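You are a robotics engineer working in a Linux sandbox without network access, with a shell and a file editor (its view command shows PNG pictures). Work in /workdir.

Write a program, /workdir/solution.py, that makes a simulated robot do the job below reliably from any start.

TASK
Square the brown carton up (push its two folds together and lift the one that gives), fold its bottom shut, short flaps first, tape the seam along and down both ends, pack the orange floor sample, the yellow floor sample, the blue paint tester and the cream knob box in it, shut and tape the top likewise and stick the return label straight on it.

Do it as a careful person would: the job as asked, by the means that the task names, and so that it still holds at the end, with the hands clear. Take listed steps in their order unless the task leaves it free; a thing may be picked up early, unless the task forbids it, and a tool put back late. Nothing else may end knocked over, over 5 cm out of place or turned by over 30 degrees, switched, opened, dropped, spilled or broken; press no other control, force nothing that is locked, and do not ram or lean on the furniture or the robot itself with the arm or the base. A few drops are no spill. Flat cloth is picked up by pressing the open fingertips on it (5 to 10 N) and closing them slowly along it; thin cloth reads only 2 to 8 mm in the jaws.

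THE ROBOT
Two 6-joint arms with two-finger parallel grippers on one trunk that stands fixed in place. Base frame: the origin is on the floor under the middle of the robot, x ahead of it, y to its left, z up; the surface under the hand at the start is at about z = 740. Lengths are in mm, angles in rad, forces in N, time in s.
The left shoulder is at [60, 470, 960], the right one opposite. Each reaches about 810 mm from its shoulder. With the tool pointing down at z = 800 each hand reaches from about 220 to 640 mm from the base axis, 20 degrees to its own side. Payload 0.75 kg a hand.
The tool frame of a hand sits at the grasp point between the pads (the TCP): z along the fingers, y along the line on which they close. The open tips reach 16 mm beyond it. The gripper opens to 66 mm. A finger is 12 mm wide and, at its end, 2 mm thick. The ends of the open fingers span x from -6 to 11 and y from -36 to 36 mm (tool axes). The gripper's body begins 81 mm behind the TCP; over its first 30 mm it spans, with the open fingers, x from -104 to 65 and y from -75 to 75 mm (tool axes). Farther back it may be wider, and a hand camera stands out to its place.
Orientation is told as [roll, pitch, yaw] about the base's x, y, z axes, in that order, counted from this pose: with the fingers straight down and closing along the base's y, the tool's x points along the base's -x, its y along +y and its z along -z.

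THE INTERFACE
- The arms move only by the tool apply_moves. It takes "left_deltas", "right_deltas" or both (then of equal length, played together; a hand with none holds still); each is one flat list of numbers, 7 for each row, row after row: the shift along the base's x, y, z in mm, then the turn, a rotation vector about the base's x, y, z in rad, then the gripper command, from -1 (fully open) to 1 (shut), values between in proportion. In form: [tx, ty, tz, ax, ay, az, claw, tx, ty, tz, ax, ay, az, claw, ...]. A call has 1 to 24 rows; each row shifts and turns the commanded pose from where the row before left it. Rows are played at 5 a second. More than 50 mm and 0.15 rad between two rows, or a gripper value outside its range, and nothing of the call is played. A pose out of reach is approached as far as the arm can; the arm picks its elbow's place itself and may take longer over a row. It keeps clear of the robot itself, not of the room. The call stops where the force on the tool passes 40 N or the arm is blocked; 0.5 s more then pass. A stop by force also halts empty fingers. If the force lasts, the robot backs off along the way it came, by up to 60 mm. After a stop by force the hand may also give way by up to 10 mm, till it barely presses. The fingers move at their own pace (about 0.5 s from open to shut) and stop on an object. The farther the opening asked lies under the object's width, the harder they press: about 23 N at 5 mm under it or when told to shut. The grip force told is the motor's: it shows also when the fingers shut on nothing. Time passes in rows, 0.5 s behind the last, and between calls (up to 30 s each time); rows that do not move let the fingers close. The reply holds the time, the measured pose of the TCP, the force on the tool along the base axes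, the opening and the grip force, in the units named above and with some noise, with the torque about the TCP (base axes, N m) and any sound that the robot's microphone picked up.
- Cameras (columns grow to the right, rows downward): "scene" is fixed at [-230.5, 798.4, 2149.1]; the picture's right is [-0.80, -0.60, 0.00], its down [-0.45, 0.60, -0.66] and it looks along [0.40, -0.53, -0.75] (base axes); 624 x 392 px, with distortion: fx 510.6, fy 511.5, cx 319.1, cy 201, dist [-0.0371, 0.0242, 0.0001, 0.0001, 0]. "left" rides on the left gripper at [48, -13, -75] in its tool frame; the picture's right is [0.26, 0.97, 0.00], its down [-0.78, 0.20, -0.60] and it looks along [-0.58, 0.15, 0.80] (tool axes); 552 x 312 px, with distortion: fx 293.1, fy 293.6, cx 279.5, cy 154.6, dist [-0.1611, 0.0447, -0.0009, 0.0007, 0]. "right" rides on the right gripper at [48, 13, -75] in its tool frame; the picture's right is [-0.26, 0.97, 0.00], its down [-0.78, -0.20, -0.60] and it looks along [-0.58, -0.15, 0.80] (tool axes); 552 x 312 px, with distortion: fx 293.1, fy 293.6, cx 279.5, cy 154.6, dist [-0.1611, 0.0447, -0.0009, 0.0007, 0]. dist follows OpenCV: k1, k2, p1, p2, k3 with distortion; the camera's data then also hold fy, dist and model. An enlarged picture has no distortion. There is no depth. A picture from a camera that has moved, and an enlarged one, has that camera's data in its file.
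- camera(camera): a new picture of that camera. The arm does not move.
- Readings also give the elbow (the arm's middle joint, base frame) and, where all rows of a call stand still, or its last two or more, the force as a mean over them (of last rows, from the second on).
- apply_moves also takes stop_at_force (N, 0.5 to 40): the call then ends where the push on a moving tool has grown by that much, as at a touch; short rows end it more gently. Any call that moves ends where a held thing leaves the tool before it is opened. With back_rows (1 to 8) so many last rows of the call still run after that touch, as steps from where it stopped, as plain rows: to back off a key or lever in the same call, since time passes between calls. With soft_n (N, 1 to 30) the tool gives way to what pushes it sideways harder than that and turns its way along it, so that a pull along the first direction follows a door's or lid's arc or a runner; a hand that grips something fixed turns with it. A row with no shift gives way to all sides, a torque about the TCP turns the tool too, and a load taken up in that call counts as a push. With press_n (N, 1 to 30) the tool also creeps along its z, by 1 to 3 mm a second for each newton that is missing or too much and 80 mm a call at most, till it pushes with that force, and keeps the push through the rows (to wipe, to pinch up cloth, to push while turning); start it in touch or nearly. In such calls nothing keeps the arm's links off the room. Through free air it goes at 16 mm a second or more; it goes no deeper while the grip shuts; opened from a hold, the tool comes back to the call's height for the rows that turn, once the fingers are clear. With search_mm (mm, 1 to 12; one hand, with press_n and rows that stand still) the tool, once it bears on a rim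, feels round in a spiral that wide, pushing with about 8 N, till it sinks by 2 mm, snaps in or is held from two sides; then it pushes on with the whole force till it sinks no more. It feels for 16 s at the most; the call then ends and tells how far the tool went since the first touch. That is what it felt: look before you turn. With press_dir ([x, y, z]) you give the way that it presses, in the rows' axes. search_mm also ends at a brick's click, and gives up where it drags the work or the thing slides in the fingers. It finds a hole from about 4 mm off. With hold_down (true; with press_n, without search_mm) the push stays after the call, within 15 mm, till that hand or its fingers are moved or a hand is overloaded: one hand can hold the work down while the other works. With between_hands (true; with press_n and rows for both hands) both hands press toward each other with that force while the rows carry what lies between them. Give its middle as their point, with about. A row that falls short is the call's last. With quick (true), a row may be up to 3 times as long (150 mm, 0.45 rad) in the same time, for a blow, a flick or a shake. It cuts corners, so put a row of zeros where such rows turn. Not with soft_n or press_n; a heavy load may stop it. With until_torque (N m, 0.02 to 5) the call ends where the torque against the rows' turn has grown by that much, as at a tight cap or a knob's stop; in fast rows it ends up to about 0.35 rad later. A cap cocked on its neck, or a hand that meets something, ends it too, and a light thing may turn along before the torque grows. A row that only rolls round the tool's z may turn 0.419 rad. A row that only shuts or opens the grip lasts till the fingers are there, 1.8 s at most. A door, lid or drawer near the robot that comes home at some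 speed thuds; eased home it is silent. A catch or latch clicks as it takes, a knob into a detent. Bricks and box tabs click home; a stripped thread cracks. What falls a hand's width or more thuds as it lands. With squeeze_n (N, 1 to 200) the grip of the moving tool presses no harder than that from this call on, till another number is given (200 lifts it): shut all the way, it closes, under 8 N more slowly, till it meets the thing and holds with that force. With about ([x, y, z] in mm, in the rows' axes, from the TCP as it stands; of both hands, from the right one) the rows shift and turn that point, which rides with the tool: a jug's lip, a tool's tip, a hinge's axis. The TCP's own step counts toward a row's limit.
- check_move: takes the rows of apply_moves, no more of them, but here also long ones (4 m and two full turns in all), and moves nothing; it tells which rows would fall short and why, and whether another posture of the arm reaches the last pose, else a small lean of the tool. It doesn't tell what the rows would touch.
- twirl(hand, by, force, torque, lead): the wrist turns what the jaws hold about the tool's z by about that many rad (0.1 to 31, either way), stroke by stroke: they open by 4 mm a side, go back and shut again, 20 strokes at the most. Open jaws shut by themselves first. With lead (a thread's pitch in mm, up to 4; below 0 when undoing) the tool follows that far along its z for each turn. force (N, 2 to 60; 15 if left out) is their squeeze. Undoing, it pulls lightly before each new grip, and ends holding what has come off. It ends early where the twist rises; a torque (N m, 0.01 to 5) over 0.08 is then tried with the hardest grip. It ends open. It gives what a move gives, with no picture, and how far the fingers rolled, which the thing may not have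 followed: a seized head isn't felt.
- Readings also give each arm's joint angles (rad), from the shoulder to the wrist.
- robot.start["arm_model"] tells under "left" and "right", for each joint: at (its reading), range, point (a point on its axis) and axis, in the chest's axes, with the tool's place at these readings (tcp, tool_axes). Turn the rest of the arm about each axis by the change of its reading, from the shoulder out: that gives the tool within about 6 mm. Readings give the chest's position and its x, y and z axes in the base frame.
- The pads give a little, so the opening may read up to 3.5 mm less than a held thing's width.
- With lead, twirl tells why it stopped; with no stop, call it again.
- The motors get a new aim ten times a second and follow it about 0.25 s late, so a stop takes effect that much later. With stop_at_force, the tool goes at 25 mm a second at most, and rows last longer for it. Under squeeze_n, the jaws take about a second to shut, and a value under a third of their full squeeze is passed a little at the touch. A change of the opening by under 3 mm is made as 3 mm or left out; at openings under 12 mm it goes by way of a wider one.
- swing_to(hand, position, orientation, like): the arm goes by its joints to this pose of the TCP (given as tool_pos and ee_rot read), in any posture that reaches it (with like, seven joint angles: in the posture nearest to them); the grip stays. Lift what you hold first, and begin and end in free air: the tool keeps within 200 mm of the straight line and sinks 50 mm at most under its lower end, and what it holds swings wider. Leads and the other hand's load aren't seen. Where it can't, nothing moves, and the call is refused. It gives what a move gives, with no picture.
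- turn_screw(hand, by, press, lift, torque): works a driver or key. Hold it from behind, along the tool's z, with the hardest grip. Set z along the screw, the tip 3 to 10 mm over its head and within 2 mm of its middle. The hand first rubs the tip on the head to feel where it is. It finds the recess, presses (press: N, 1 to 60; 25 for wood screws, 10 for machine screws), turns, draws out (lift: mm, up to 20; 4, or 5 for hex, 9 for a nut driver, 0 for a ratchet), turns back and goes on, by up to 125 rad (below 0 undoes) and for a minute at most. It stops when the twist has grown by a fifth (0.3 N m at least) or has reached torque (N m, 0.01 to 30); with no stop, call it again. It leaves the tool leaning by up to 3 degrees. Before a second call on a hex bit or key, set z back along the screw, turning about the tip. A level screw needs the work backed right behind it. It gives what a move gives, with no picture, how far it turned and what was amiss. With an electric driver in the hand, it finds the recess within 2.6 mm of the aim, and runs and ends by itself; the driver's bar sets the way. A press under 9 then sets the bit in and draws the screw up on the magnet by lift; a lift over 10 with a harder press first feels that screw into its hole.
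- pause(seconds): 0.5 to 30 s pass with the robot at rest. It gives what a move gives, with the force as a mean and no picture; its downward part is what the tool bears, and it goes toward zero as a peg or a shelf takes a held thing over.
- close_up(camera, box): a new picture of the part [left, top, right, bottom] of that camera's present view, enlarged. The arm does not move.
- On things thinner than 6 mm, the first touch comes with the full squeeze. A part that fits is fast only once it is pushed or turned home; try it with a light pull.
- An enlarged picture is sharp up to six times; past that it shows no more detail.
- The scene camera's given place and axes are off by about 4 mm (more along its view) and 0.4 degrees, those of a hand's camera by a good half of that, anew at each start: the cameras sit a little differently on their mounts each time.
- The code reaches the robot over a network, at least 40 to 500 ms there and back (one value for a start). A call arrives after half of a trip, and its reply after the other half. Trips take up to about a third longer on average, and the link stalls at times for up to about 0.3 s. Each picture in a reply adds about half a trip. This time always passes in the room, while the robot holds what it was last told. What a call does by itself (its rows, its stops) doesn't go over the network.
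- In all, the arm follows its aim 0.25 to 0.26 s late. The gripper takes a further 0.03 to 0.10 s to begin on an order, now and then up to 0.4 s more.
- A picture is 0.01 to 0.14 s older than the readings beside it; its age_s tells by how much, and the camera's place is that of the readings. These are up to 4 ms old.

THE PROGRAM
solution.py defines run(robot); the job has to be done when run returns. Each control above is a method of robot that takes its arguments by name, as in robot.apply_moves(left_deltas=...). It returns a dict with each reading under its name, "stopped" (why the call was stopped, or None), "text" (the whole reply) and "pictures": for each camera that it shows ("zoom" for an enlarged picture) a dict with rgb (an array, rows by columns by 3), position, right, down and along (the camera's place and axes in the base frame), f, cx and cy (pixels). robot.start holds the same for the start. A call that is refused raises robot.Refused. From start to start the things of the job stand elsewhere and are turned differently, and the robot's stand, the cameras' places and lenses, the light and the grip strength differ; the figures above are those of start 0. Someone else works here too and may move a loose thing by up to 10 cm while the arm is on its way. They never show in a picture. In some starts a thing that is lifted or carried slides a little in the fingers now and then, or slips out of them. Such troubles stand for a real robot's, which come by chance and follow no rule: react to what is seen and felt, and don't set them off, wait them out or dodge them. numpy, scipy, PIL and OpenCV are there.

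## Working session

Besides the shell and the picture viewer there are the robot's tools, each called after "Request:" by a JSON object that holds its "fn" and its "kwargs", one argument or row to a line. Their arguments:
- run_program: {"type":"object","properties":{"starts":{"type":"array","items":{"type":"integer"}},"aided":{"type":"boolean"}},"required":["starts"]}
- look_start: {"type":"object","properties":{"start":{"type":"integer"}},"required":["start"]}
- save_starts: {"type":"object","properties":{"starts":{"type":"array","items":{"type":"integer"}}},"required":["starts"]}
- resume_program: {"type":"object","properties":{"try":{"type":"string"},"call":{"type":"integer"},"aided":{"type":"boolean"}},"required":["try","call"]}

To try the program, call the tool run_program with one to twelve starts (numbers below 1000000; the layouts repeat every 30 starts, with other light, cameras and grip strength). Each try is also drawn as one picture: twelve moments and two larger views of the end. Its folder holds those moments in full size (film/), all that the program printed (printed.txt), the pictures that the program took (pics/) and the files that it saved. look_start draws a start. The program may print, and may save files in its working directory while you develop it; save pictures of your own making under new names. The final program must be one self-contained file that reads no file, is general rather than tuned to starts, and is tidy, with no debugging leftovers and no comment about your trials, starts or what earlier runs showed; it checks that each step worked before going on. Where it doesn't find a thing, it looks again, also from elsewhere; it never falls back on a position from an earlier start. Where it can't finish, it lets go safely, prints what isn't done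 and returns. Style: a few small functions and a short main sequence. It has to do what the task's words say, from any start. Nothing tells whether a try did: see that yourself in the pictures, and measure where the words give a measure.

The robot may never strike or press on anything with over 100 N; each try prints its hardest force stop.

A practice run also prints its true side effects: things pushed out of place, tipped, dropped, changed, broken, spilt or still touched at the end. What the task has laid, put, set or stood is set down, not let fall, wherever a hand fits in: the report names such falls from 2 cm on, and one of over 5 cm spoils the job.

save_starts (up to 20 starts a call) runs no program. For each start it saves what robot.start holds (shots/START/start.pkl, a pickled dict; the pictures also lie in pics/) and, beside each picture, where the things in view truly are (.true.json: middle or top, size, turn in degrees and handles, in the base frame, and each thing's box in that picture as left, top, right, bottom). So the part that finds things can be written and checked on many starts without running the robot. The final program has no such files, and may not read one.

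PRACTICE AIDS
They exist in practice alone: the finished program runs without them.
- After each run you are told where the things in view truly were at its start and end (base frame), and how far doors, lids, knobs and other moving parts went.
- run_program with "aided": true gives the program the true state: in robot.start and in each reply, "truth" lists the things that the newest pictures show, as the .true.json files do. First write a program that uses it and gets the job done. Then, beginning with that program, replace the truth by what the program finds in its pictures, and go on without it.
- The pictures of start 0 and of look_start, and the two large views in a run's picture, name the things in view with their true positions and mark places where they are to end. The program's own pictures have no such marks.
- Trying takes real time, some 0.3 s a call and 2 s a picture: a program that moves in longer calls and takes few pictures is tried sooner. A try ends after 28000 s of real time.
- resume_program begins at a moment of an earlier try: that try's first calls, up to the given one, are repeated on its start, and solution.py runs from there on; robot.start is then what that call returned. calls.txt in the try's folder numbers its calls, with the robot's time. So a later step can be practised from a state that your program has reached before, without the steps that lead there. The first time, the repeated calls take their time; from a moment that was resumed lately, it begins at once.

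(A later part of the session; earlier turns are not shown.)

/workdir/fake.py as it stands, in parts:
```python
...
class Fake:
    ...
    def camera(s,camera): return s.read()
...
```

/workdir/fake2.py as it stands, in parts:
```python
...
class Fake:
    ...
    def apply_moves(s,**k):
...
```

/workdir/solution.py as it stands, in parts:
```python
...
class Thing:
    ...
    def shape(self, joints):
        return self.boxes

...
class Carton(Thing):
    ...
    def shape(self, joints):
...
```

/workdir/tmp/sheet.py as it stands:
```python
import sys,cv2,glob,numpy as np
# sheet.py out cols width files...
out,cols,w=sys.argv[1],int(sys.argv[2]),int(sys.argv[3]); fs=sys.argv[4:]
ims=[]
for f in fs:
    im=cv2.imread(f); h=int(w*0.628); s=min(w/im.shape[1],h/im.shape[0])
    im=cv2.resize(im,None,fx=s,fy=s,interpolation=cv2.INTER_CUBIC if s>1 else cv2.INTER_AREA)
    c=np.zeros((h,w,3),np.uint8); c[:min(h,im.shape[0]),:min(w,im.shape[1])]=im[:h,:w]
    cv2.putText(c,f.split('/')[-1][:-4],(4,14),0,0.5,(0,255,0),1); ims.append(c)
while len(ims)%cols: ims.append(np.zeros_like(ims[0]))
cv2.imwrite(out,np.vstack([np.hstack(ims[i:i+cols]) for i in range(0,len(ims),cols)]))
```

View /workdir/tmp/ends_left.png

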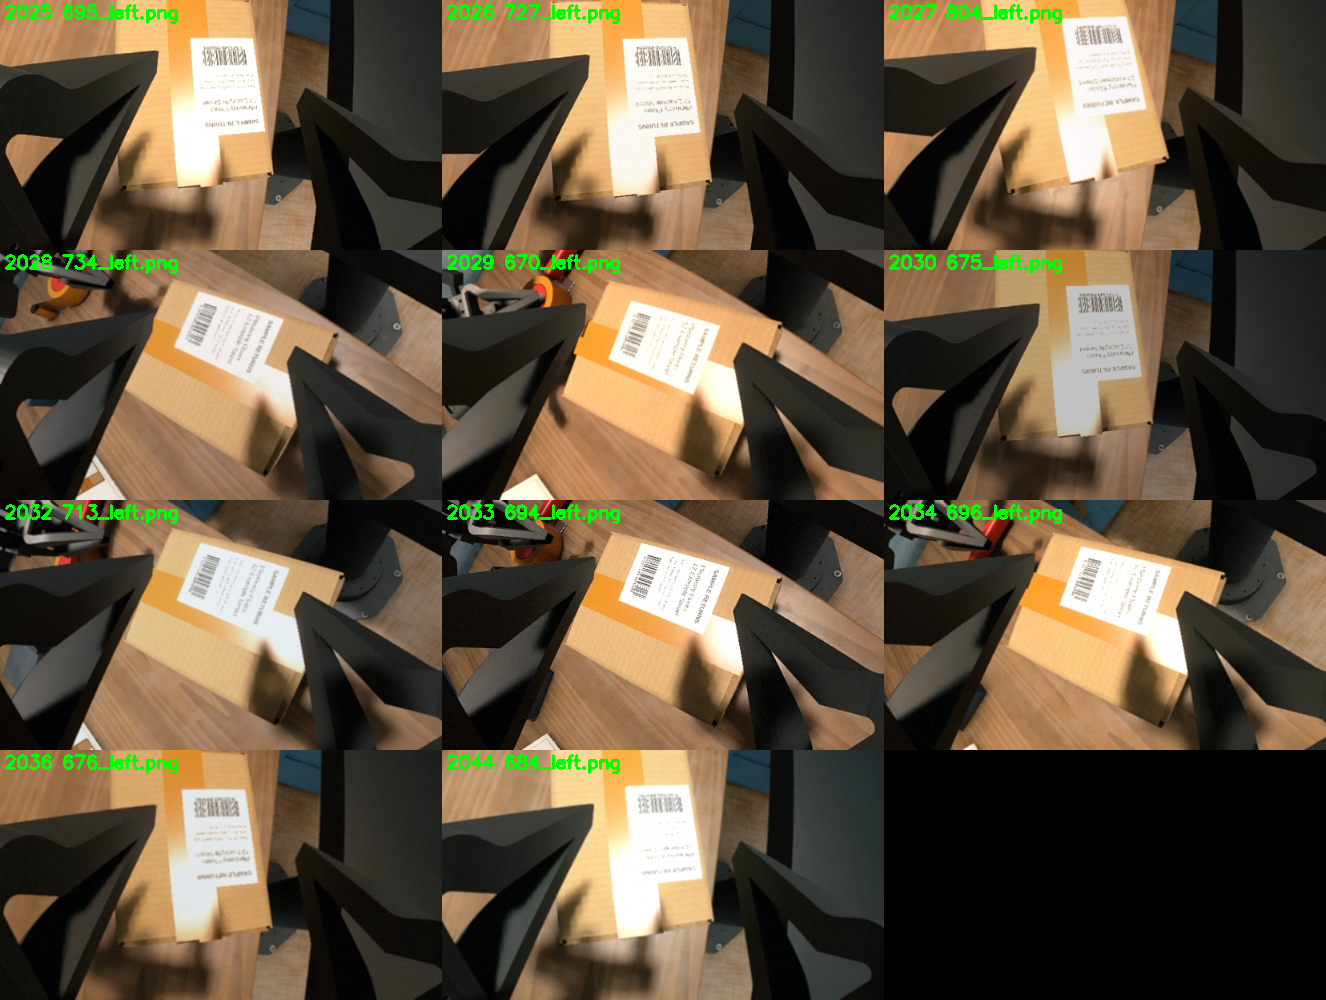

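View /workdir/tmp/ends_scene.png

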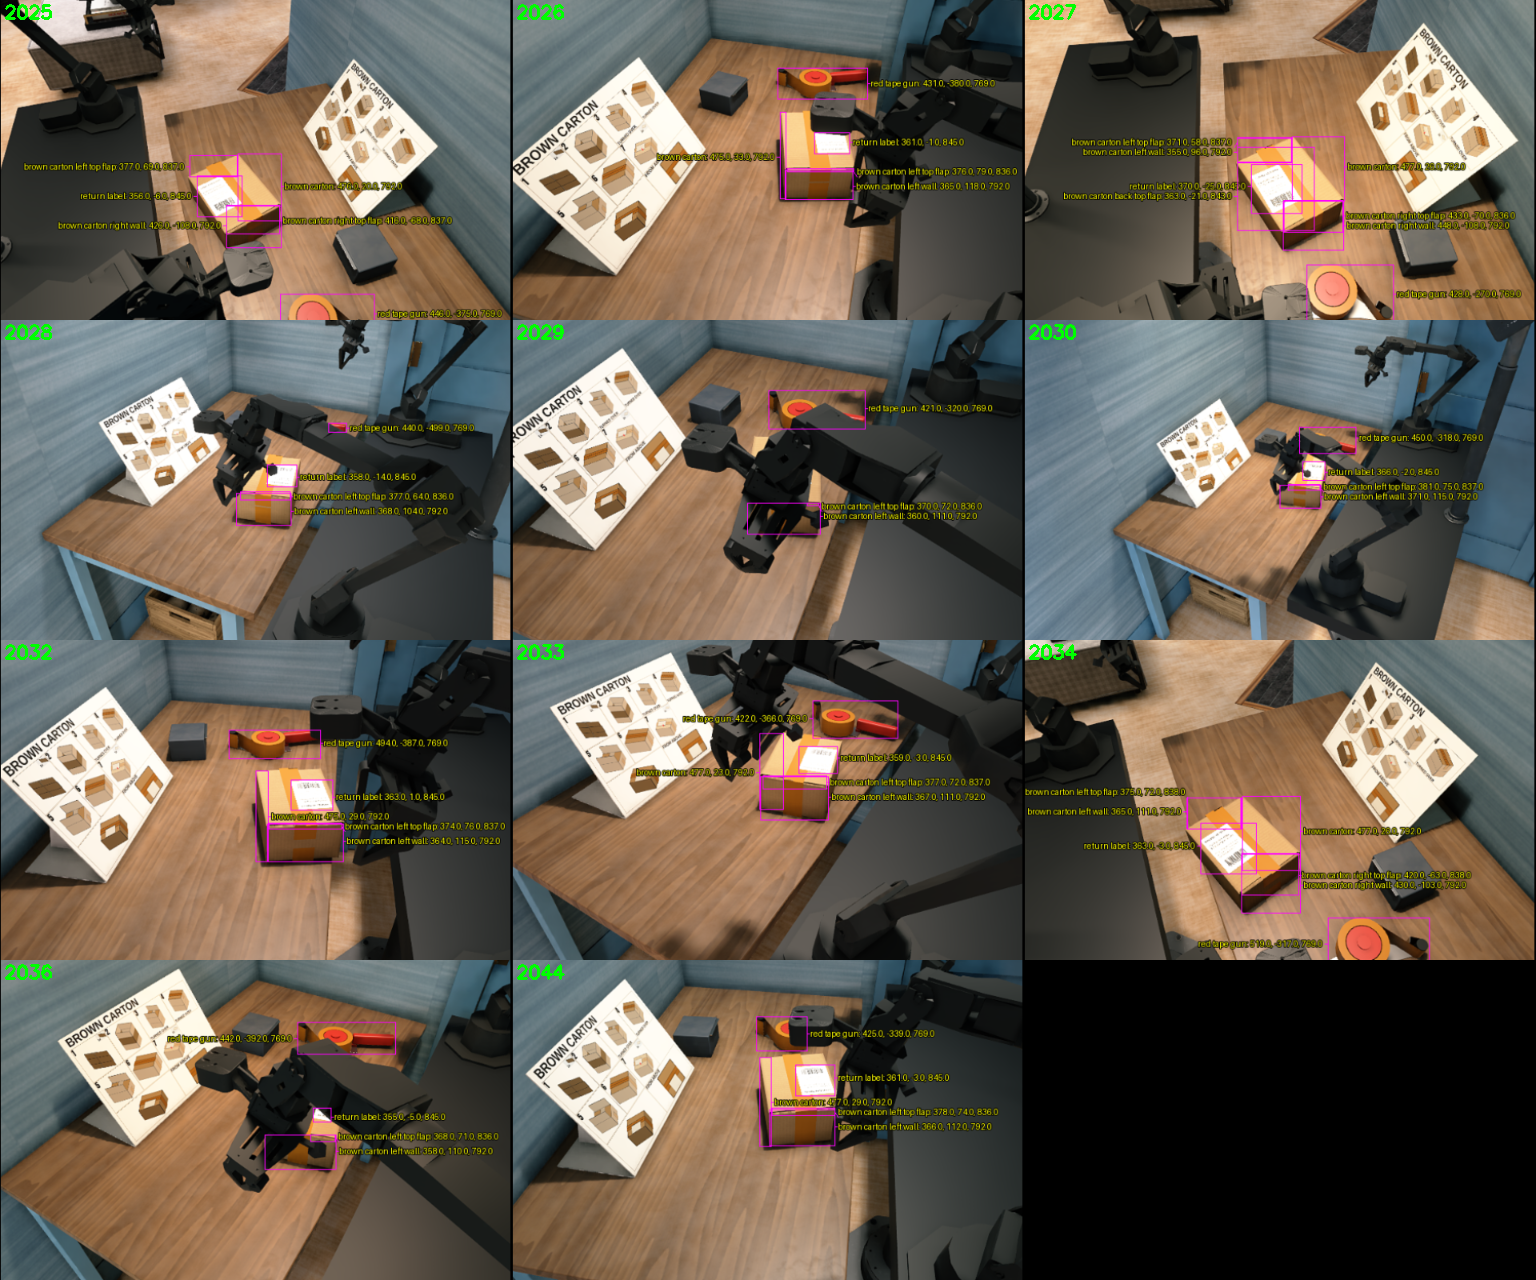

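```bash
cd /workdir; timeout 100 python3 - <<'E'
import cv2,numpy as np,glob
rows=[]
for s in (2031,2036):
    ims=[]
    for f in sorted(glob.glob(f'runs/120_start{s}/film/*')):
        a=cv2.imread(f); h,w=a.shape[:2]
        a=a[int(.08*h):int(.45*h),int(.40*w):int(.88*w)]
        a=cv2.resize(a,(390,188)); cv2.putText(a,f"{s} {f.split('/')[-1]}",(4,16),0,0.5,(0,255,0),2); ims.append(a)
    rows+= [np.hstack(ims[i:i+4]) for i in range(0,12,4)]
cv2.imwrite('tmp/gunmoves.png',np.vstack(rows))
E
grep -n "#" solution.py | cut -c1-140 | head -30
```

```text
24:# ---------------------------------------------------------------- poses
90:# ---------------------------------------------------------------- kinematics
137:# ---------------------------------------------------------------- solids: boxes, each a pose scaled to the unit cube
231:# ---------------------------------------------------------------- the things
299:# ---------------------------------------------------------------- pictures
425:# ---------------------------------------------------------------- fitting things to pictures
516:# ---------------------------------------------------------------- the arms
763:# ---------------------------------------------------------------- finding the things
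944:# ---------------------------------------------------------------- squaring and turning the carton
1129:# ---------------------------------------------------------------- folding an end shut
1245:# ---------------------------------------------------------------- loose things
1456:# ---------------------------------------------------------------- the tape gun and the label
1750:# ---------------------------------------------------------------- the job
```

View /workdir/tmp/gunmoves.png

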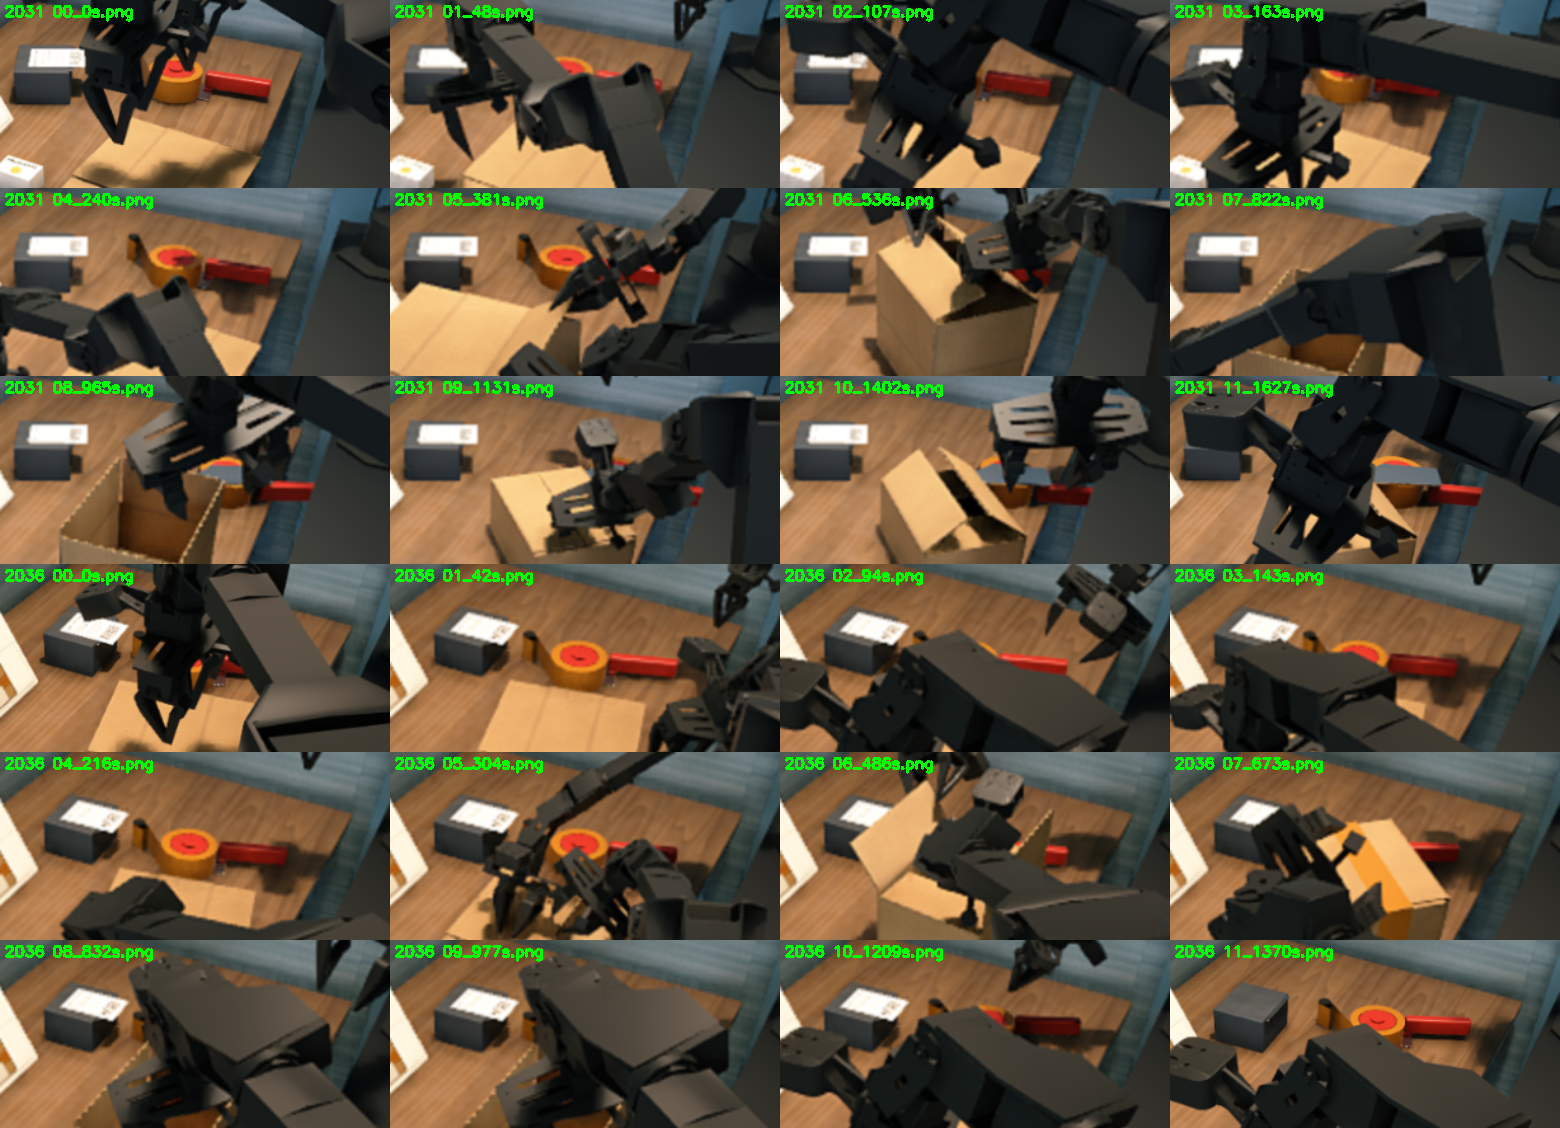

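```bash
cd /workdir; timeout 100 python3 - <<'E'
import json,glob
for s,lo,hi in ((2031,540,760),(2036,980,1215)):
    calls=[l.split() for l in open(f'runs/120_start{s}/calls.txt')]
    cams=[(int(c[0]),float(c[1]),c[3]) for c in calls if len(c)>3 and c[0].isdigit() and c[3] in('camera','close_up')]
    pics=sorted(glob.glob(f'runs/120_start{s}/pics/*.png'))
    pics=[p for p in pics if not p.split('/')[-1].startswith('000')]
    print(s,len(cams),len(pics))
    sel=[(c,p) for c,p in zip(cams,pics) if lo<c[1]<hi]
    print([(c[0],c[1],p.split('/')[-1]) for c,p in sel])
    open(f'tmp/sel{s}.txt','w').write(' '.join(p for c,p in sel))
E
python3 tmp/sheet.py tmp/g2031.png 5 320 $(cat tmp/sel2031.txt); python3 tmp/sheet.py tmp/g2036.png 5 320 $(cat tmp/sel2036.txt); sed -n 1,52p src/8_tape.py; sed -n 100,215p src/8_tape.py
```

```text
2031 176 176
[(219, 541.9, '259_left.png'), (222, 548.9, '262_right.png'), (224, 552.7, '264_right.png'), (227, 560.7, '267_right.png'), (237, 574.1, '278_zoom.png'), (238, 574.4, '279_left.png'), (239, 574.6, '280_right.png'), (242, 585.2, '283_zoom.png'), (243, 585.5, '284_left.png'), (244, 585.7, '285_right.png'), (250, 593.5, '291_zoom.png'), (251, 593.8, '292_left.png'), (252, 594.0, '293_right.png'), (298, 706.2, '343_left.png'), (300, 709.3, '345_right.png'), (303, 717.6, '348_left.png'), (306, 728.9, '351_right.png')]
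2036 111 111
[(435, 981.0, '488_right.png'), (444, 1006.2, '497_left.png'), (446, 1009.7, '499_right.png'), (467, 1057.9, '521_left.png'), (470, 1064.4, '524_right.png'), (472, 1068.0, '526_right.png'), (476, 1080.9, '530_right.png'), (488, 1095.6, '543_zoom.png'), (489, 1095.8, '544_left.png'), (490, 1096.0, '545_right.png'), (493, 1105.5, '548_zoom.png'), (494, 1105.8, '549_left.png'), (495, 1106.0, '550_right.png'), (501, 1113.8, '556_zoom.png'), (502, 1114.0, '557_left.png'), (503, 1114.2, '558_right.png'), (509, 1122.5, '564_zoom.png'), (510, 1122.7, '565_left.png'), (511, 1122.9, '566_right.png')]


# ---------------------------------------------------------------- the tape gun and the label

HANDLE, ROLLER = np.array([-73, -29, 24.0]), np.array([104, -60.5, 29])
PEEL = shift(-5, 0, 27), shift(-11, 0, 52), shift(-21, 0, 82), shift(-41, 0, 132)
LYING_DROOP, DROOP = 20, 36
GUN_SKEWS = 0, 6, -6, 10, -10, 14, -14, 17, -17


def gun_grasp(droop, handle=HANDLE):
    """The tool's pose in the gun's frame, when the gun has turned by an angle about the pads."""
    return shift(*handle) @ lean(0, 0, 180) @ turn("y", droop) @ shift(z=-11)


class HeldGun(Thing):
    """The tape gun in the jaws; its joint is the angle by which it droops about the pads."""

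    def __init__(self, arm):
        super().__init__("tape gun", arm.load.boxes[1:], values=(0, 0, 0, DROOP))
        self.base = arm.pose() @ inverse(gun_grasp(0, [0, 0, 0]))

    def frame(self, droop):
        return turn("y", droop) @ shift(*-HANDLE)

    def shape(self, joints):
        return self.frame(*joints) @ self.boxes


def gun_pose(rim, y, z, swing_by):
    """The gun's pose when it hangs with its roller at this place in the plane of the seam."""
    return rim @ shift(0, y, z) @ turn("x", -swing_by) @ turn("z", 180) @ turn("y", 90) @ shift(*-ROLLER)


def measure_gun(cell):
    """Sees how far the gun droops in the right hand, and that its red handle still ends at the fingers."""
    arm, others = cell.right, cell.solids()
    check_hold(arm)
    held = HeldGun(arm)
    views = [cell.scene_view(corners(held.solids())), cell.hand_view(cell.left), cell.hand_view(arm)]
    poses, outline = [view.pose for view in views], Outline(held.solids(), 5)
    values = best_of(views, held, outline, grid([0], [0], [0], range(5, 76, 3)), others)
    values, _ = refine(views, outline, lambda values: (poses, held.solids(values)), values, values, [1, 0, 0, 5], (8, 5, 3, 2), others)
    pose = held.pose(values) @ held.frame(values[3])
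    arm.grasp, cell.droop = inverse(pose) @ arm.pose(), max(cell.droop, values[3])
    beyond = views[2].project(apply(pose, grid(range(-49, -42, 2), (-33, -29, -25), [46])))
    red, green, _ = np.median(views[2].at(views[2].rgb, beyond), 0) + 8
    if red > 2.6 * green:
        raise Trouble("the gun has slid in the fingers")
    return values[3]


def roller_lag(cell):
    """How far the roller trails its goal: across the seam, along it and upward."""
    arm = cell.right
    return apply(arm.goal - arm.pose(), arm.contact) @ cell.carton.pose()[:3, :3]


def roll(cell, *stations, wait=0, slack=26):
    """Takes the roller through stations (y, z, swing, push along y and z); tells whether tape was heard to run."""
    arm, rim = cell.right, rim_frame(cell.carton)
    arm.contact = apply(inverse(arm.grasp), ROLLER)
    cell.go(arm, *[gun_pose(rim, *station[:3]) @ arm.grasp for station in stations], step=6, free=False,
            push=[rim[:3, :3] @ [0, *station[3:]] for station in stations], wait=wait)
    if np.linalg.norm(roller_lag(cell)) > slack:
        raise Trouble("the roller left its track")
    return bool(re.search(r"\brip\b", cell.reply["text"]))


def twist(cell):
    """By how much a push has wrenched the jaws open. The roller then lies some twelve times as much lower."""
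    return max(cell.right.width() - cell.gun_width, 0)


def start_level(cell, place=None):
    """The gun's room at the carton's right end, and the swing at which it is as level as that room allows."""
    ring = [[54 * sin, 54 * cos, z] for sin, cos in map(sincos, range(0, 360, 10)) for z in (0, 54)]
    others = np.array([*cell.solids([cell.carton, *cell.goods]), cell.label.pose() @ upright(26, 0, 114, 120, 0, 75), shift(z=14) @ FURNITURE[0]])
    rim = rim_frame(cell.carton, place)
    return max([(min(gaps(apply(gun_pose(rim, -140, -28, by), ring), others).min(), 6), by) for by in range(-60, -39, 4)], key=lambda option: option[0])


def start_tape(cell):
    """Presses the tape's end on the carton's right end and rolls up that wall, harder if the tape is not heard to run."""
    arm, rim, level = cell.right, rim_frame(cell.carton), start_level(cell)[1]
    for press in (7, 8, 9):
        hang_gun(cell)
        cell.go(arm, gun_pose(rim, -143, -23, level) @ arm.grasp, step=20, free=False)
        if (arm.pose() - arm.goal)[2, 3] > 11:
            level += 6
            continue
        cell.settle({arm: arm.goal})
        cell.gun_width = arm.width()
        foot = roll(cell, (-125, -23, level, 0, 0), (-125, -23, level, press, 0), wait=3)
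        wall = roll(cell, (-125, -6 + 8 * twist(cell), level, press, 0))
        for more in (0, 1.5, 3) if foot or wall else ():
            top = -5 + np.clip(roller_lag(cell)[2], 0, 13) + 11 * twist(cell)
            if roll(cell, (-125, top, level, press + more, 0), wait=2, slack=50) or foot and wall or more == 3:
                return level
        roll(cell, (-160, -10, level + 7, 0, 0))
    raise Trouble("the tape does not take")


def run_tape(cell, level):
    """Lifts the roller over the corner and rolls it along the seam, while the left hand makes way and then holds on again."""
    left, rim = cell.left, rim_frame(cell.carton)
    y = -125 + np.clip(-roller_lag(cell)[1] - 10, 0, 20)
    roll(cell, (y, 16 + 4 * twist(cell), level + 3, 2, 1), (y + 1, 28, -35, 0, 1))
    clear = 28 + np.clip(roller_lag(cell)[2], 0, 12)
    roll(cell, (y + 3, clear, -30, 0, 1), (-102, clear, -10, 1, 1))
    onset = -102 + np.clip(roller_lag(cell)[1], 0, 14)
    roll(cell, (onset, clear - 2, -8, 1, 1), (onset, 18.5, -5, 1, -8), wait=2)
    roll(cell, (15, 18.5, 0, 1, -8))
    cell.go(left, shift(z=25) @ left.goal, push=[0, 0, 0], step=8)
    left.opening, hold = 0, rim @ tip_at([55, 65, 6.5], lean(-150, 42))
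    cell.go(left, rim @ tip_at([75, 115, 50], lean(-150, 42)))
    roll(cell, (85, 18.5, 10, 1, -8))
    cell.go(left, shift(z=25) @ hold)
    cell.go(left, hold, push=[0, 0, -16], step=5, free=False)
    roll(cell, (106, 18.5, 20, 1, -7))


def end_tape(cell):
    """Takes the roller round the left corner and down that end, pressing harder until the tape is heard to run."""
    arm, rim = cell.right, rim_frame(cell.carton)

    def room(by):
        poses = [gun_pose(rim, y, z, by) @ arm.grasp for y, z in ((141, 3), (125, -32))]
        return min(cell.room(arm, poses, [cell.carton]), posture(RIGHT, poses[0])[2] - 35, 10)

    level = max(range(68, 47, -2), key=room)
    roll(cell, (124, 18.5, 32, 0, -6))
    roll(cell, (136, 17, 45, 0, 0), (141, 3, level, 0, 0))
    roll(cell, (141, -np.clip(roller_lag(cell)[2], 0, 10), level, 0, 0))
    y = 133
    for z, most in ((-2, 2.3), (-25, 2.3), (-31, 0)):
        while not roll(cell, (y, z + 12 * twist(cell), level, -4, 0), wait=1) and y > 104 and twist(cell) < most:
            y -= 4
        y -= 3


def draw_off(cell):
    """Draws the gun away from the carton, which cuts the tape, and then the hand that holds the flaps."""
    (left, right), rim = cell.arms, rim_frame(cell.carton)
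    _, y, z = apply(inverse(rim) @ right.pose() @ inverse(right.grasp), ROLLER)
    way = [(y, 60, 0)] if z > 12 or abs(y) < 100 else np.array([(148, z, 45), (180, -10, 25), (185, 50, 5)]) * [np.sign(y), 1, np.sign(y)]
    cell.go(right, *[gun_pose(rim, *station) @ right.grasp for station in way], push=[0, 0, 0], step=6)
    cell.go(left, shift(z=25) @ left.goal, push=[0, 0, 0], step=8)
    cell.go(left, shift(-20, 120, 40) @ left.goal)
    cell.travel(left, rest_pose(left))
    cell.go(right, *[gun_pose(rim, y, 130, 0) @ right.grasp for y in (min(way[-1][0], 150), -220)])


def tape_shows(cell):
    """For each length of the strip, from the right end to the left, whether it is more orange or shinier than the card beside it."""
    rim = rim_frame(cell.carton)
    track = [(-114, -27), (-114, -6), *[(y, 7.5) for y in np.linspace(-101, 101, 12)], (114, -6), (114, -27)]
    points = apply(rim, grid((-15, -9, 9, 15, -42, -34, 34, 42), [0], [0]) + np.insert(track, 0, 0, axis=1)[:, None])
    shows = np.zeros(len(track), bool)
    for attempt, arm in product(range(2), cell.arms):
        if not shows.all():
            view = look(cell, arm, apply(rim, [0, 80 * arm.side, 0]), 270, attempt, rim[:3, :3] @ [0, 0.7 * arm.side, 0.7])
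            tones = np.log(view.at(cv2.blur(view.rgb, (3, 3)), view.project(points)) + 6.0) @ [[1, 1], [0, 0], [-1, 0]]
            clear = view.shows(points.reshape(-1, 3), rim @ np.array([upright(0, 0, 160, 224, -90, 6)])).reshape(-1, 8).all(1)
            shows |= clear & (np.maximum(np.median(tones[:, :4], 1) - np.median(tones[:, 4:], 1), 0).sum(1) > 0.25)
    return shows
```

View /workdir/tmp/g2031.png

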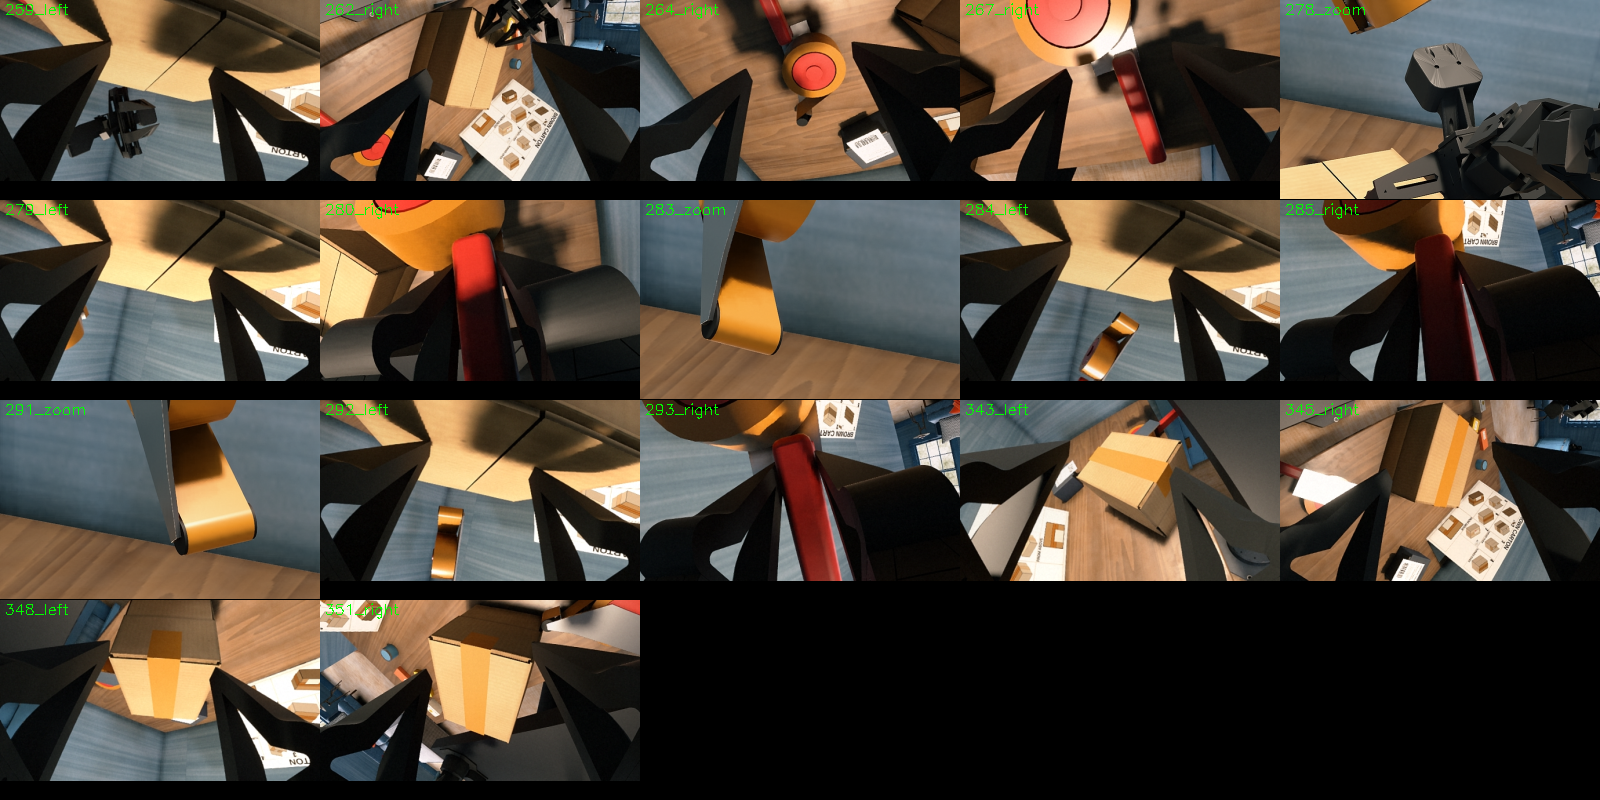

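View /workdir/tmp/g2036.png

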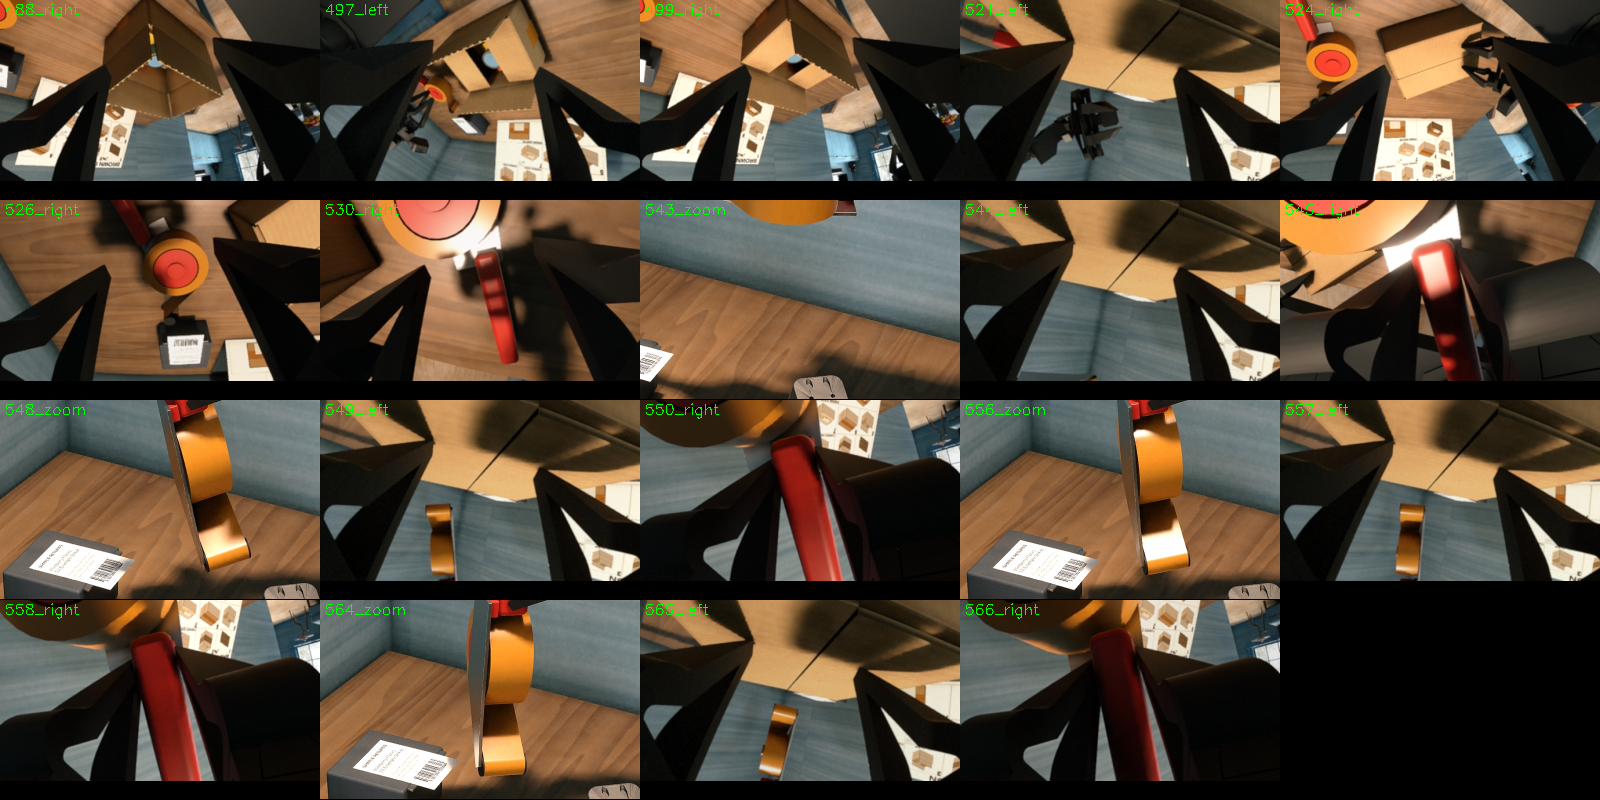

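```bash
cd /workdir; awk '$1>=276 && $1<=299 {printf "%s:%.1f(%s) ", $1, $2-p, substr($4,1,3)} {p=$2}' runs/120_start2031/calls.txt; echo; echo; timeout 60 python3 - <<'E'
import glob
for s in (2029,2030,2031,2032,2036):
    calls=[l.split() for l in open(f'runs/120_start{s}/calls.txt')]
    calls=[(int(c[0]),float(c[1]),c[3]) for c in calls if len(c)>3 and c[0].isdigit()]
    run=0
    for i,c in enumerate(calls):
        if c[2]=='apply_moves': run+=1
        else:
            if run>=36: print(s,c[0],run,[round(calls[k][1]-calls[k-1][1],1) for k in range(i-19,i)])
            run=0
E
cat runs/120_start2031/printed.txt | head; grep -h "tape gun" runs/11[26]_start*/printed.txt | sort | uniq -c
```

```text
276:1.1(app) 277:1.3(app) 278:1.2(app) 279:1.1(app) 280:5.5(app) 281:2.2(app) 282:2.1(app) 283:1.6(app) 284:4.9(app) 285:4.1(app) 286:5.5(app) 287:4.7(app) 288:1.8(app) 289:0.9(app) 290:1.6(app) 291:0.9(app) 292:1.7(app) 293:1.1(app) 294:5.5(app) 295:2.5(app) 296:1.1(app) 297:4.2(app) 298:0.2(cam) 299:2.9(app) 

2029 293 37 [0.8, 1.2, 1.0, 1.1, 1.6, 1.1, 5.4, 1.8, 2.1, 1.6, 4.8, 4.1, 5.4, 4.5, 1.6, 2.8, 1.4, 1.6, 4.0]
2029 539 37 [0.8, 1.2, 1.1, 1.0, 1.6, 1.2, 5.5, 1.4, 2.0, 1.7, 5.2, 4.1, 5.4, 4.1, 1.6, 2.8, 1.5, 1.4, 3.9]
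2030 285 40 [1.6, 1.5, 1.6, 1.6, 2.0, 1.4, 5.8, 2.1, 2.4, 1.9, 5.2, 4.4, 5.9, 4.8, 2.0, 4.8, 1.8, 1.8, 4.4]
2030 550 38 [1.5, 1.8, 1.4, 1.6, 1.5, 1.4, 5.8, 1.4, 2.3, 2.0, 5.6, 4.4, 5.9, 4.3, 2.0, 4.8, 1.9, 1.7, 4.2]
2031 298 45 [1.1, 5.5, 2.2, 2.1, 1.6, 4.9, 4.1, 5.5, 4.7, 1.8, 0.9, 1.6, 0.9, 1.7, 1.1, 5.5, 2.5, 1.1, 4.2]
2032 324 43 [1.5, 1.0, 1.1, 1.2, 1.0, 5.3, 4.0, 2.0, 1.5, 4.8, 3.4, 5.4, 2.5, 1.7, 3.6, 1.3, 1.4, 5.4, 0.8]
2032 591 41 [1.0, 1.2, 1.1, 1.0, 1.5, 1.0, 5.4, 0.9, 2.0, 1.6, 5.1, 4.0, 5.4, 2.6, 1.5, 4.4, 1.4, 1.3, 3.8]
2036 553 41 [1.3, 5.4, 1.5, 2.1, 1.6, 5.3, 4.1, 5.6, 2.8, 1.6, 0.8, 1.6, 0.9, 1.6, 1.1, 5.4, 4.5, 1.0, 3.9]
Not yet done, shut and tape: the tape gun was not found
Not yet done, shut and tape: the tape gun was not found
Not yet done, shut and tape: the tape gun was not found
Not yet done, shut and tape: the tape gun was not found
Not yet done, shut and tape: the tape gun was not found
Stopped: 'shut and tape' failed each time. Not done: shut and tape the top, label it, clear the hands
```

```bash
cd /workdir; cat > solution.py <<'E'
import numpy as np
def run(robot):
    print(robot.start["text"][:1500])
    robot.camera(camera="scene"); robot.camera(camera="right"); robot.camera(camera="left")
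    r=robot.close_up(camera="scene",box=[280,0,560,180])
    for k in range(4):
        r=robot.apply_moves(right_deltas=[0,0,-21,0,0,0,1])
        print(k,r["stopped"],r["right_tool_pos"],r["right_force"],r["right_gripper_width"],[t for t in r.get("truth",[]) if 'gun' in str(t)][:1])
        robot.close_up(camera="scene",box=[280,0,560,180])
        if r["stopped"]: print(r["text"][:600]); break
E
sed -n '/^class Cell/,/^# -----/p' src/4_*.py | head -170
```

```text
class Cell:
    """The robot and what is known of the things before it."""

    def __init__(self, robot):
        self.robot, self.reply = robot, robot.start
        self.arms = self.left, self.right = [Arm(hand, robot.start) for hand in HANDS]
        self.carton, self.things, self.unexplored, self.reserved = Carton(), [], [BENCH], WORK_AREA
        self.label, self.gun, *self.goods = make_things()
        self.droop, self.gun_width = 0, 0
        self.wall = min(-610, corners(self.right.solids(self.right.joints()))[:, 1].min() - 40)
        self.scene, self.errors = View(robot.start["pictures"]["scene"]), np.zeros((5, 6))

    def solids(self, but=()):
        """Of the things that lie on the bench."""
        but = [*but, self.left.load, self.right.load]
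        return np.array([solid for thing in self.things if thing not in but for solid in thing.solids()]).reshape(-1, 4, 4)

    def fixtures(self, but=()):
        return np.array([FURNITURE[1], block([-200, self.wall - 100, 500], [950, self.wall, 1800]),
                         *self.unexplored, *self.solids(but)])

    def obstacles(self, arm, but=()):
        other = self.right if arm is self.left else self.left
        return np.array([FURNITURE[0], *self.fixtures(but), *other.solids(other.joints()), *other.pose() @ other.held()])

    def take(self, reply):
        self.reply = self.left.reading = self.right.reading = reply

    def move(self, paths, step=30.0, free=True, wait=0, push=None, **options):
        """Takes each arm through its poses. `free` says that they end touching nothing firm; `push` gives for
        an arm the force that it exerts at each pose, or at all of them. Tells whether a sought touch came."""
        forces = {arm: np.broadcast_to((push or {}).get(arm, arm.force), (len(paths[arm]), 3)) for arm in paths}
        poses, pushes = {arm: [arm.goal] for arm in paths}, {arm: [arm.force] for arm in paths}
        for i, targets in enumerate(zip(*paths.values())):
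            steps = {arm: step_between(poses[arm][-1], target) for arm, target in zip(paths, targets)}
            count = 1 + int(max(max(np.linalg.norm(s[:3]) / step, np.linalg.norm(s[3:]) / 0.11,
                                    np.linalg.norm(forces[arm][i] - pushes[arm][-1]) / 2.5) for arm, s in steps.items()))
            for arm in paths:
                poses[arm] += [stepped(poses[arm][-1], steps[arm] * (k + 1) / count) for k in range(count)]
                pushes[arm] += list(np.linspace(pushes[arm][-1], forces[arm][i], count + 1)[1:])
        for arm in paths:
            poses[arm], pushes[arm] = (rows[arm][1:] + rows[arm][-1:] * wait for rows in (poses, pushes))
        if self.play(poses, pushes, options):
            return True
        for arm in paths if free else ():
            arm.make_up()
        return False

    def play(self, poses, pushes, options):
        """Plays a row for each pose, and goes on where a row fell a little short. Tells whether a sought touch came."""
        done = 0
        while done < max(map(len, poses.values())):
            deltas = {arm.hand + "_deltas": arm.rows(poses[arm][done:done + 24], pushes[arm][done:done + 24]) for arm in poses}
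            try:
                self.take(self.robot.apply_moves(**deltas, **options))
            except self.robot.Refused as refusal:
                self.reply = {**self.reply, "stopped": str(refusal)}
            row, short = min(re.findall(r"\(row (\d+): [^\n]*?short by ([\d.]+) mm", self.reply["text"]), default=(24, 0))
            if self.reply["stopped"] or float(short) > 20:
                for arm in poses:
                    arm.resume()
                if self.reply["stopped"] and "stop_at_force" in options:
                    return True
                raise Trouble(f"a move was stopped ({self.reply['stopped'] or 'out of reach'})")
            for arm in poses if short else ():
                arm.command, arm.goal = arm.trail[int(row) - 1]
                arm.make_up()
            done += int(row)
        return False

    def go(self, arm, *poses, push=None, **options):
        return self.move({arm: list(poses)}, push=None if push is None else {arm: push}, **options)

    def settle(self, poses, step=30.0):
        """Takes arms to poses in free air and corrects until the readings agree."""
        for _ in range(3):
            self.move({arm: [pose] for arm, pose in poses.items()}, step=step)
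            if max(np.linalg.norm((arm.pose() - pose)[:3, 3]) for arm, pose in poses.items()) < 1.5:
                break

    def grip(self, openings, **options):
        for arm, opening in openings.items():
            arm.opening = opening
        self.move({arm: [arm.goal] for arm in openings}, wait=3, free=False, **options)

    def room(self, arm, poses, but=(), opening=None):
        """The least of the gaps (mm) and of the joints' rooms (half degrees) at these poses."""
        postures = [posture(arm.hand, pose) for pose in poses]
        joints = 2 * min(map(joint_room, postures))
        return joints if joints < 0 else min(joints, arm.clearance(postures, self.fixtures(but), opening).min())

    def routes(self, arm, pose, but=()):
        """Ways by the joints to a pose, the most direct first, each with the mm by which it comes too near anything."""
        obstacles, ends = self.obstacles(arm, but), (arm.goal, pose)
        rooms = arm.clearance([posture(arm.hand, end) for end in ends], obstacles)
        for via in ([], [rest_pose(arm)]):
            for lifts in (0, 0), (0, 80), (80, 0), (80, 80), (0, 180), (180, 0), (180, 180), (280, 280):
                first, last = (shift(z=0.7 * lift) @ end @ shift(z=-0.3 * lift) for lift, end in zip(lifts, ends))
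                stops = ([posture(arm.hand, stop, arm.joints()) for stop in (arm.goal, first)]
                         + [posture(arm.hand, stop) for stop in (*via, last, pose)])
                way = [q for a, b in zip(stops, stops[1:])
                       for q in np.linspace(a, b, int(np.ceil(np.abs(b - a) / [3, 3, 4, 6, 5, 6]).max()) + 1)[1:]]
                path = np.array([*(links(arm.hand, q)[2] for q in way), pose])
                need = np.min([np.minimum(room - 3 + 0.15 * np.linalg.norm((path - end)[:, :3, 3], axis=1), 25)
                               for room, end in zip(rooms, ends)], 0)
                if all(np.abs(q - np.clip(q, JOINT_LOW, JOINT_HIGH)).max() < 8 and q[2] > CRANK + 1 for q in stops[2 - bool(lifts[0]):]):
                    yield path, np.max(need[:-1] - arm.clearance(way, obstacles), initial=0)

    def travel(self, arm, pose, but=(), step=36.0):
        best, lack = None, 12
        for path, short in self.routes(arm, pose, but):
            if short < lack:
                best, lack = path, short
            if lack == 0:
                break
        if best is None:
            raise Trouble(f"the {arm.hand} hand has no free way")
        self.go(arm, *best, step=step)

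    def view(self, picture, arm=None):
        """A picture of the scene camera, or of the one on an arm, with its true pose."""
        blockers = np.concatenate([one.solids(one.joints(), one.width())[:12 if one is arm else None] for one in self.arms])
        view = View(picture)
        view.arm, view.joints = arm, arm and arm.joints() - arm.offset
        view.pose = self.camera_pose(view, self.errors)
        view.blockers = inverse(view.pose) @ blockers
        return view

    def camera_pose(self, view, errors):
        """`errors` holds in five rows each arm's joint offsets, each hand camera's error and the scene camera's."""
        if view.arm is None:
            return self.scene.pose @ nudge(errors[4]) @ inverse(self.scene.pose) @ view.told
        k = self.arms.index(view.arm)
        return view.arm.correction(view.joints, errors[k]) @ view.told @ nudge(errors[2 + k])

    def hand_view(self, arm):
        return self.view(self.robot.camera(camera=arm.hand)["pictures"][arm.hand], arm)

    def scene_view(self, points):
        """An enlarged picture of the part of the scene that holds these points."""
        pixels = np.clip(self.scene.project(points), 0, self.scene.size - 1)
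        box = [*np.maximum(pixels.min(0) - 12, 0), *np.minimum(pixels.max(0) + 12, self.scene.size)]
        return self.view(self.robot.close_up(camera="scene", box=[int(edge) for edge in box])["pictures"]["zoom"])

    def viewpoints(self, arm, target, distance, steepness=0.55, side=(0, 0, 1)):
        """Free poses, the easiest first, from which the hand's camera sees a point past the fingers, from one side."""
        sight = arm.mount[:3, :3] @ [0, -0.15, 0.99]
        attitudes = [lean(*angles) for angles in grid(range(-180, 180, 30), (0, 25, 50, 75), range(-135, 181, 45))]
        poses = [shift(*target) @ attitude @ shift(*-arm.mount[:3, 3] - distance * sight)
                 for attitude in attitudes if attitude[:3, :3] @ sight @ side < -steepness]
        easy, obstacles = posture(arm.hand, rest_pose(arm)), self.obstacles(arm)
        options = [(posture(arm.hand, pose), pose) for pose in poses if 200 < pose[0, 3] < 620]
        for q, pose in sorted(options, key=lambda option: np.abs((option[0] - easy) * [2, 1, 1, 1, 1, 0.5]).sum()):
            if joint_room(q) > 10 and arm.clearance([q], obstacles) > 45:
                yield pose
```

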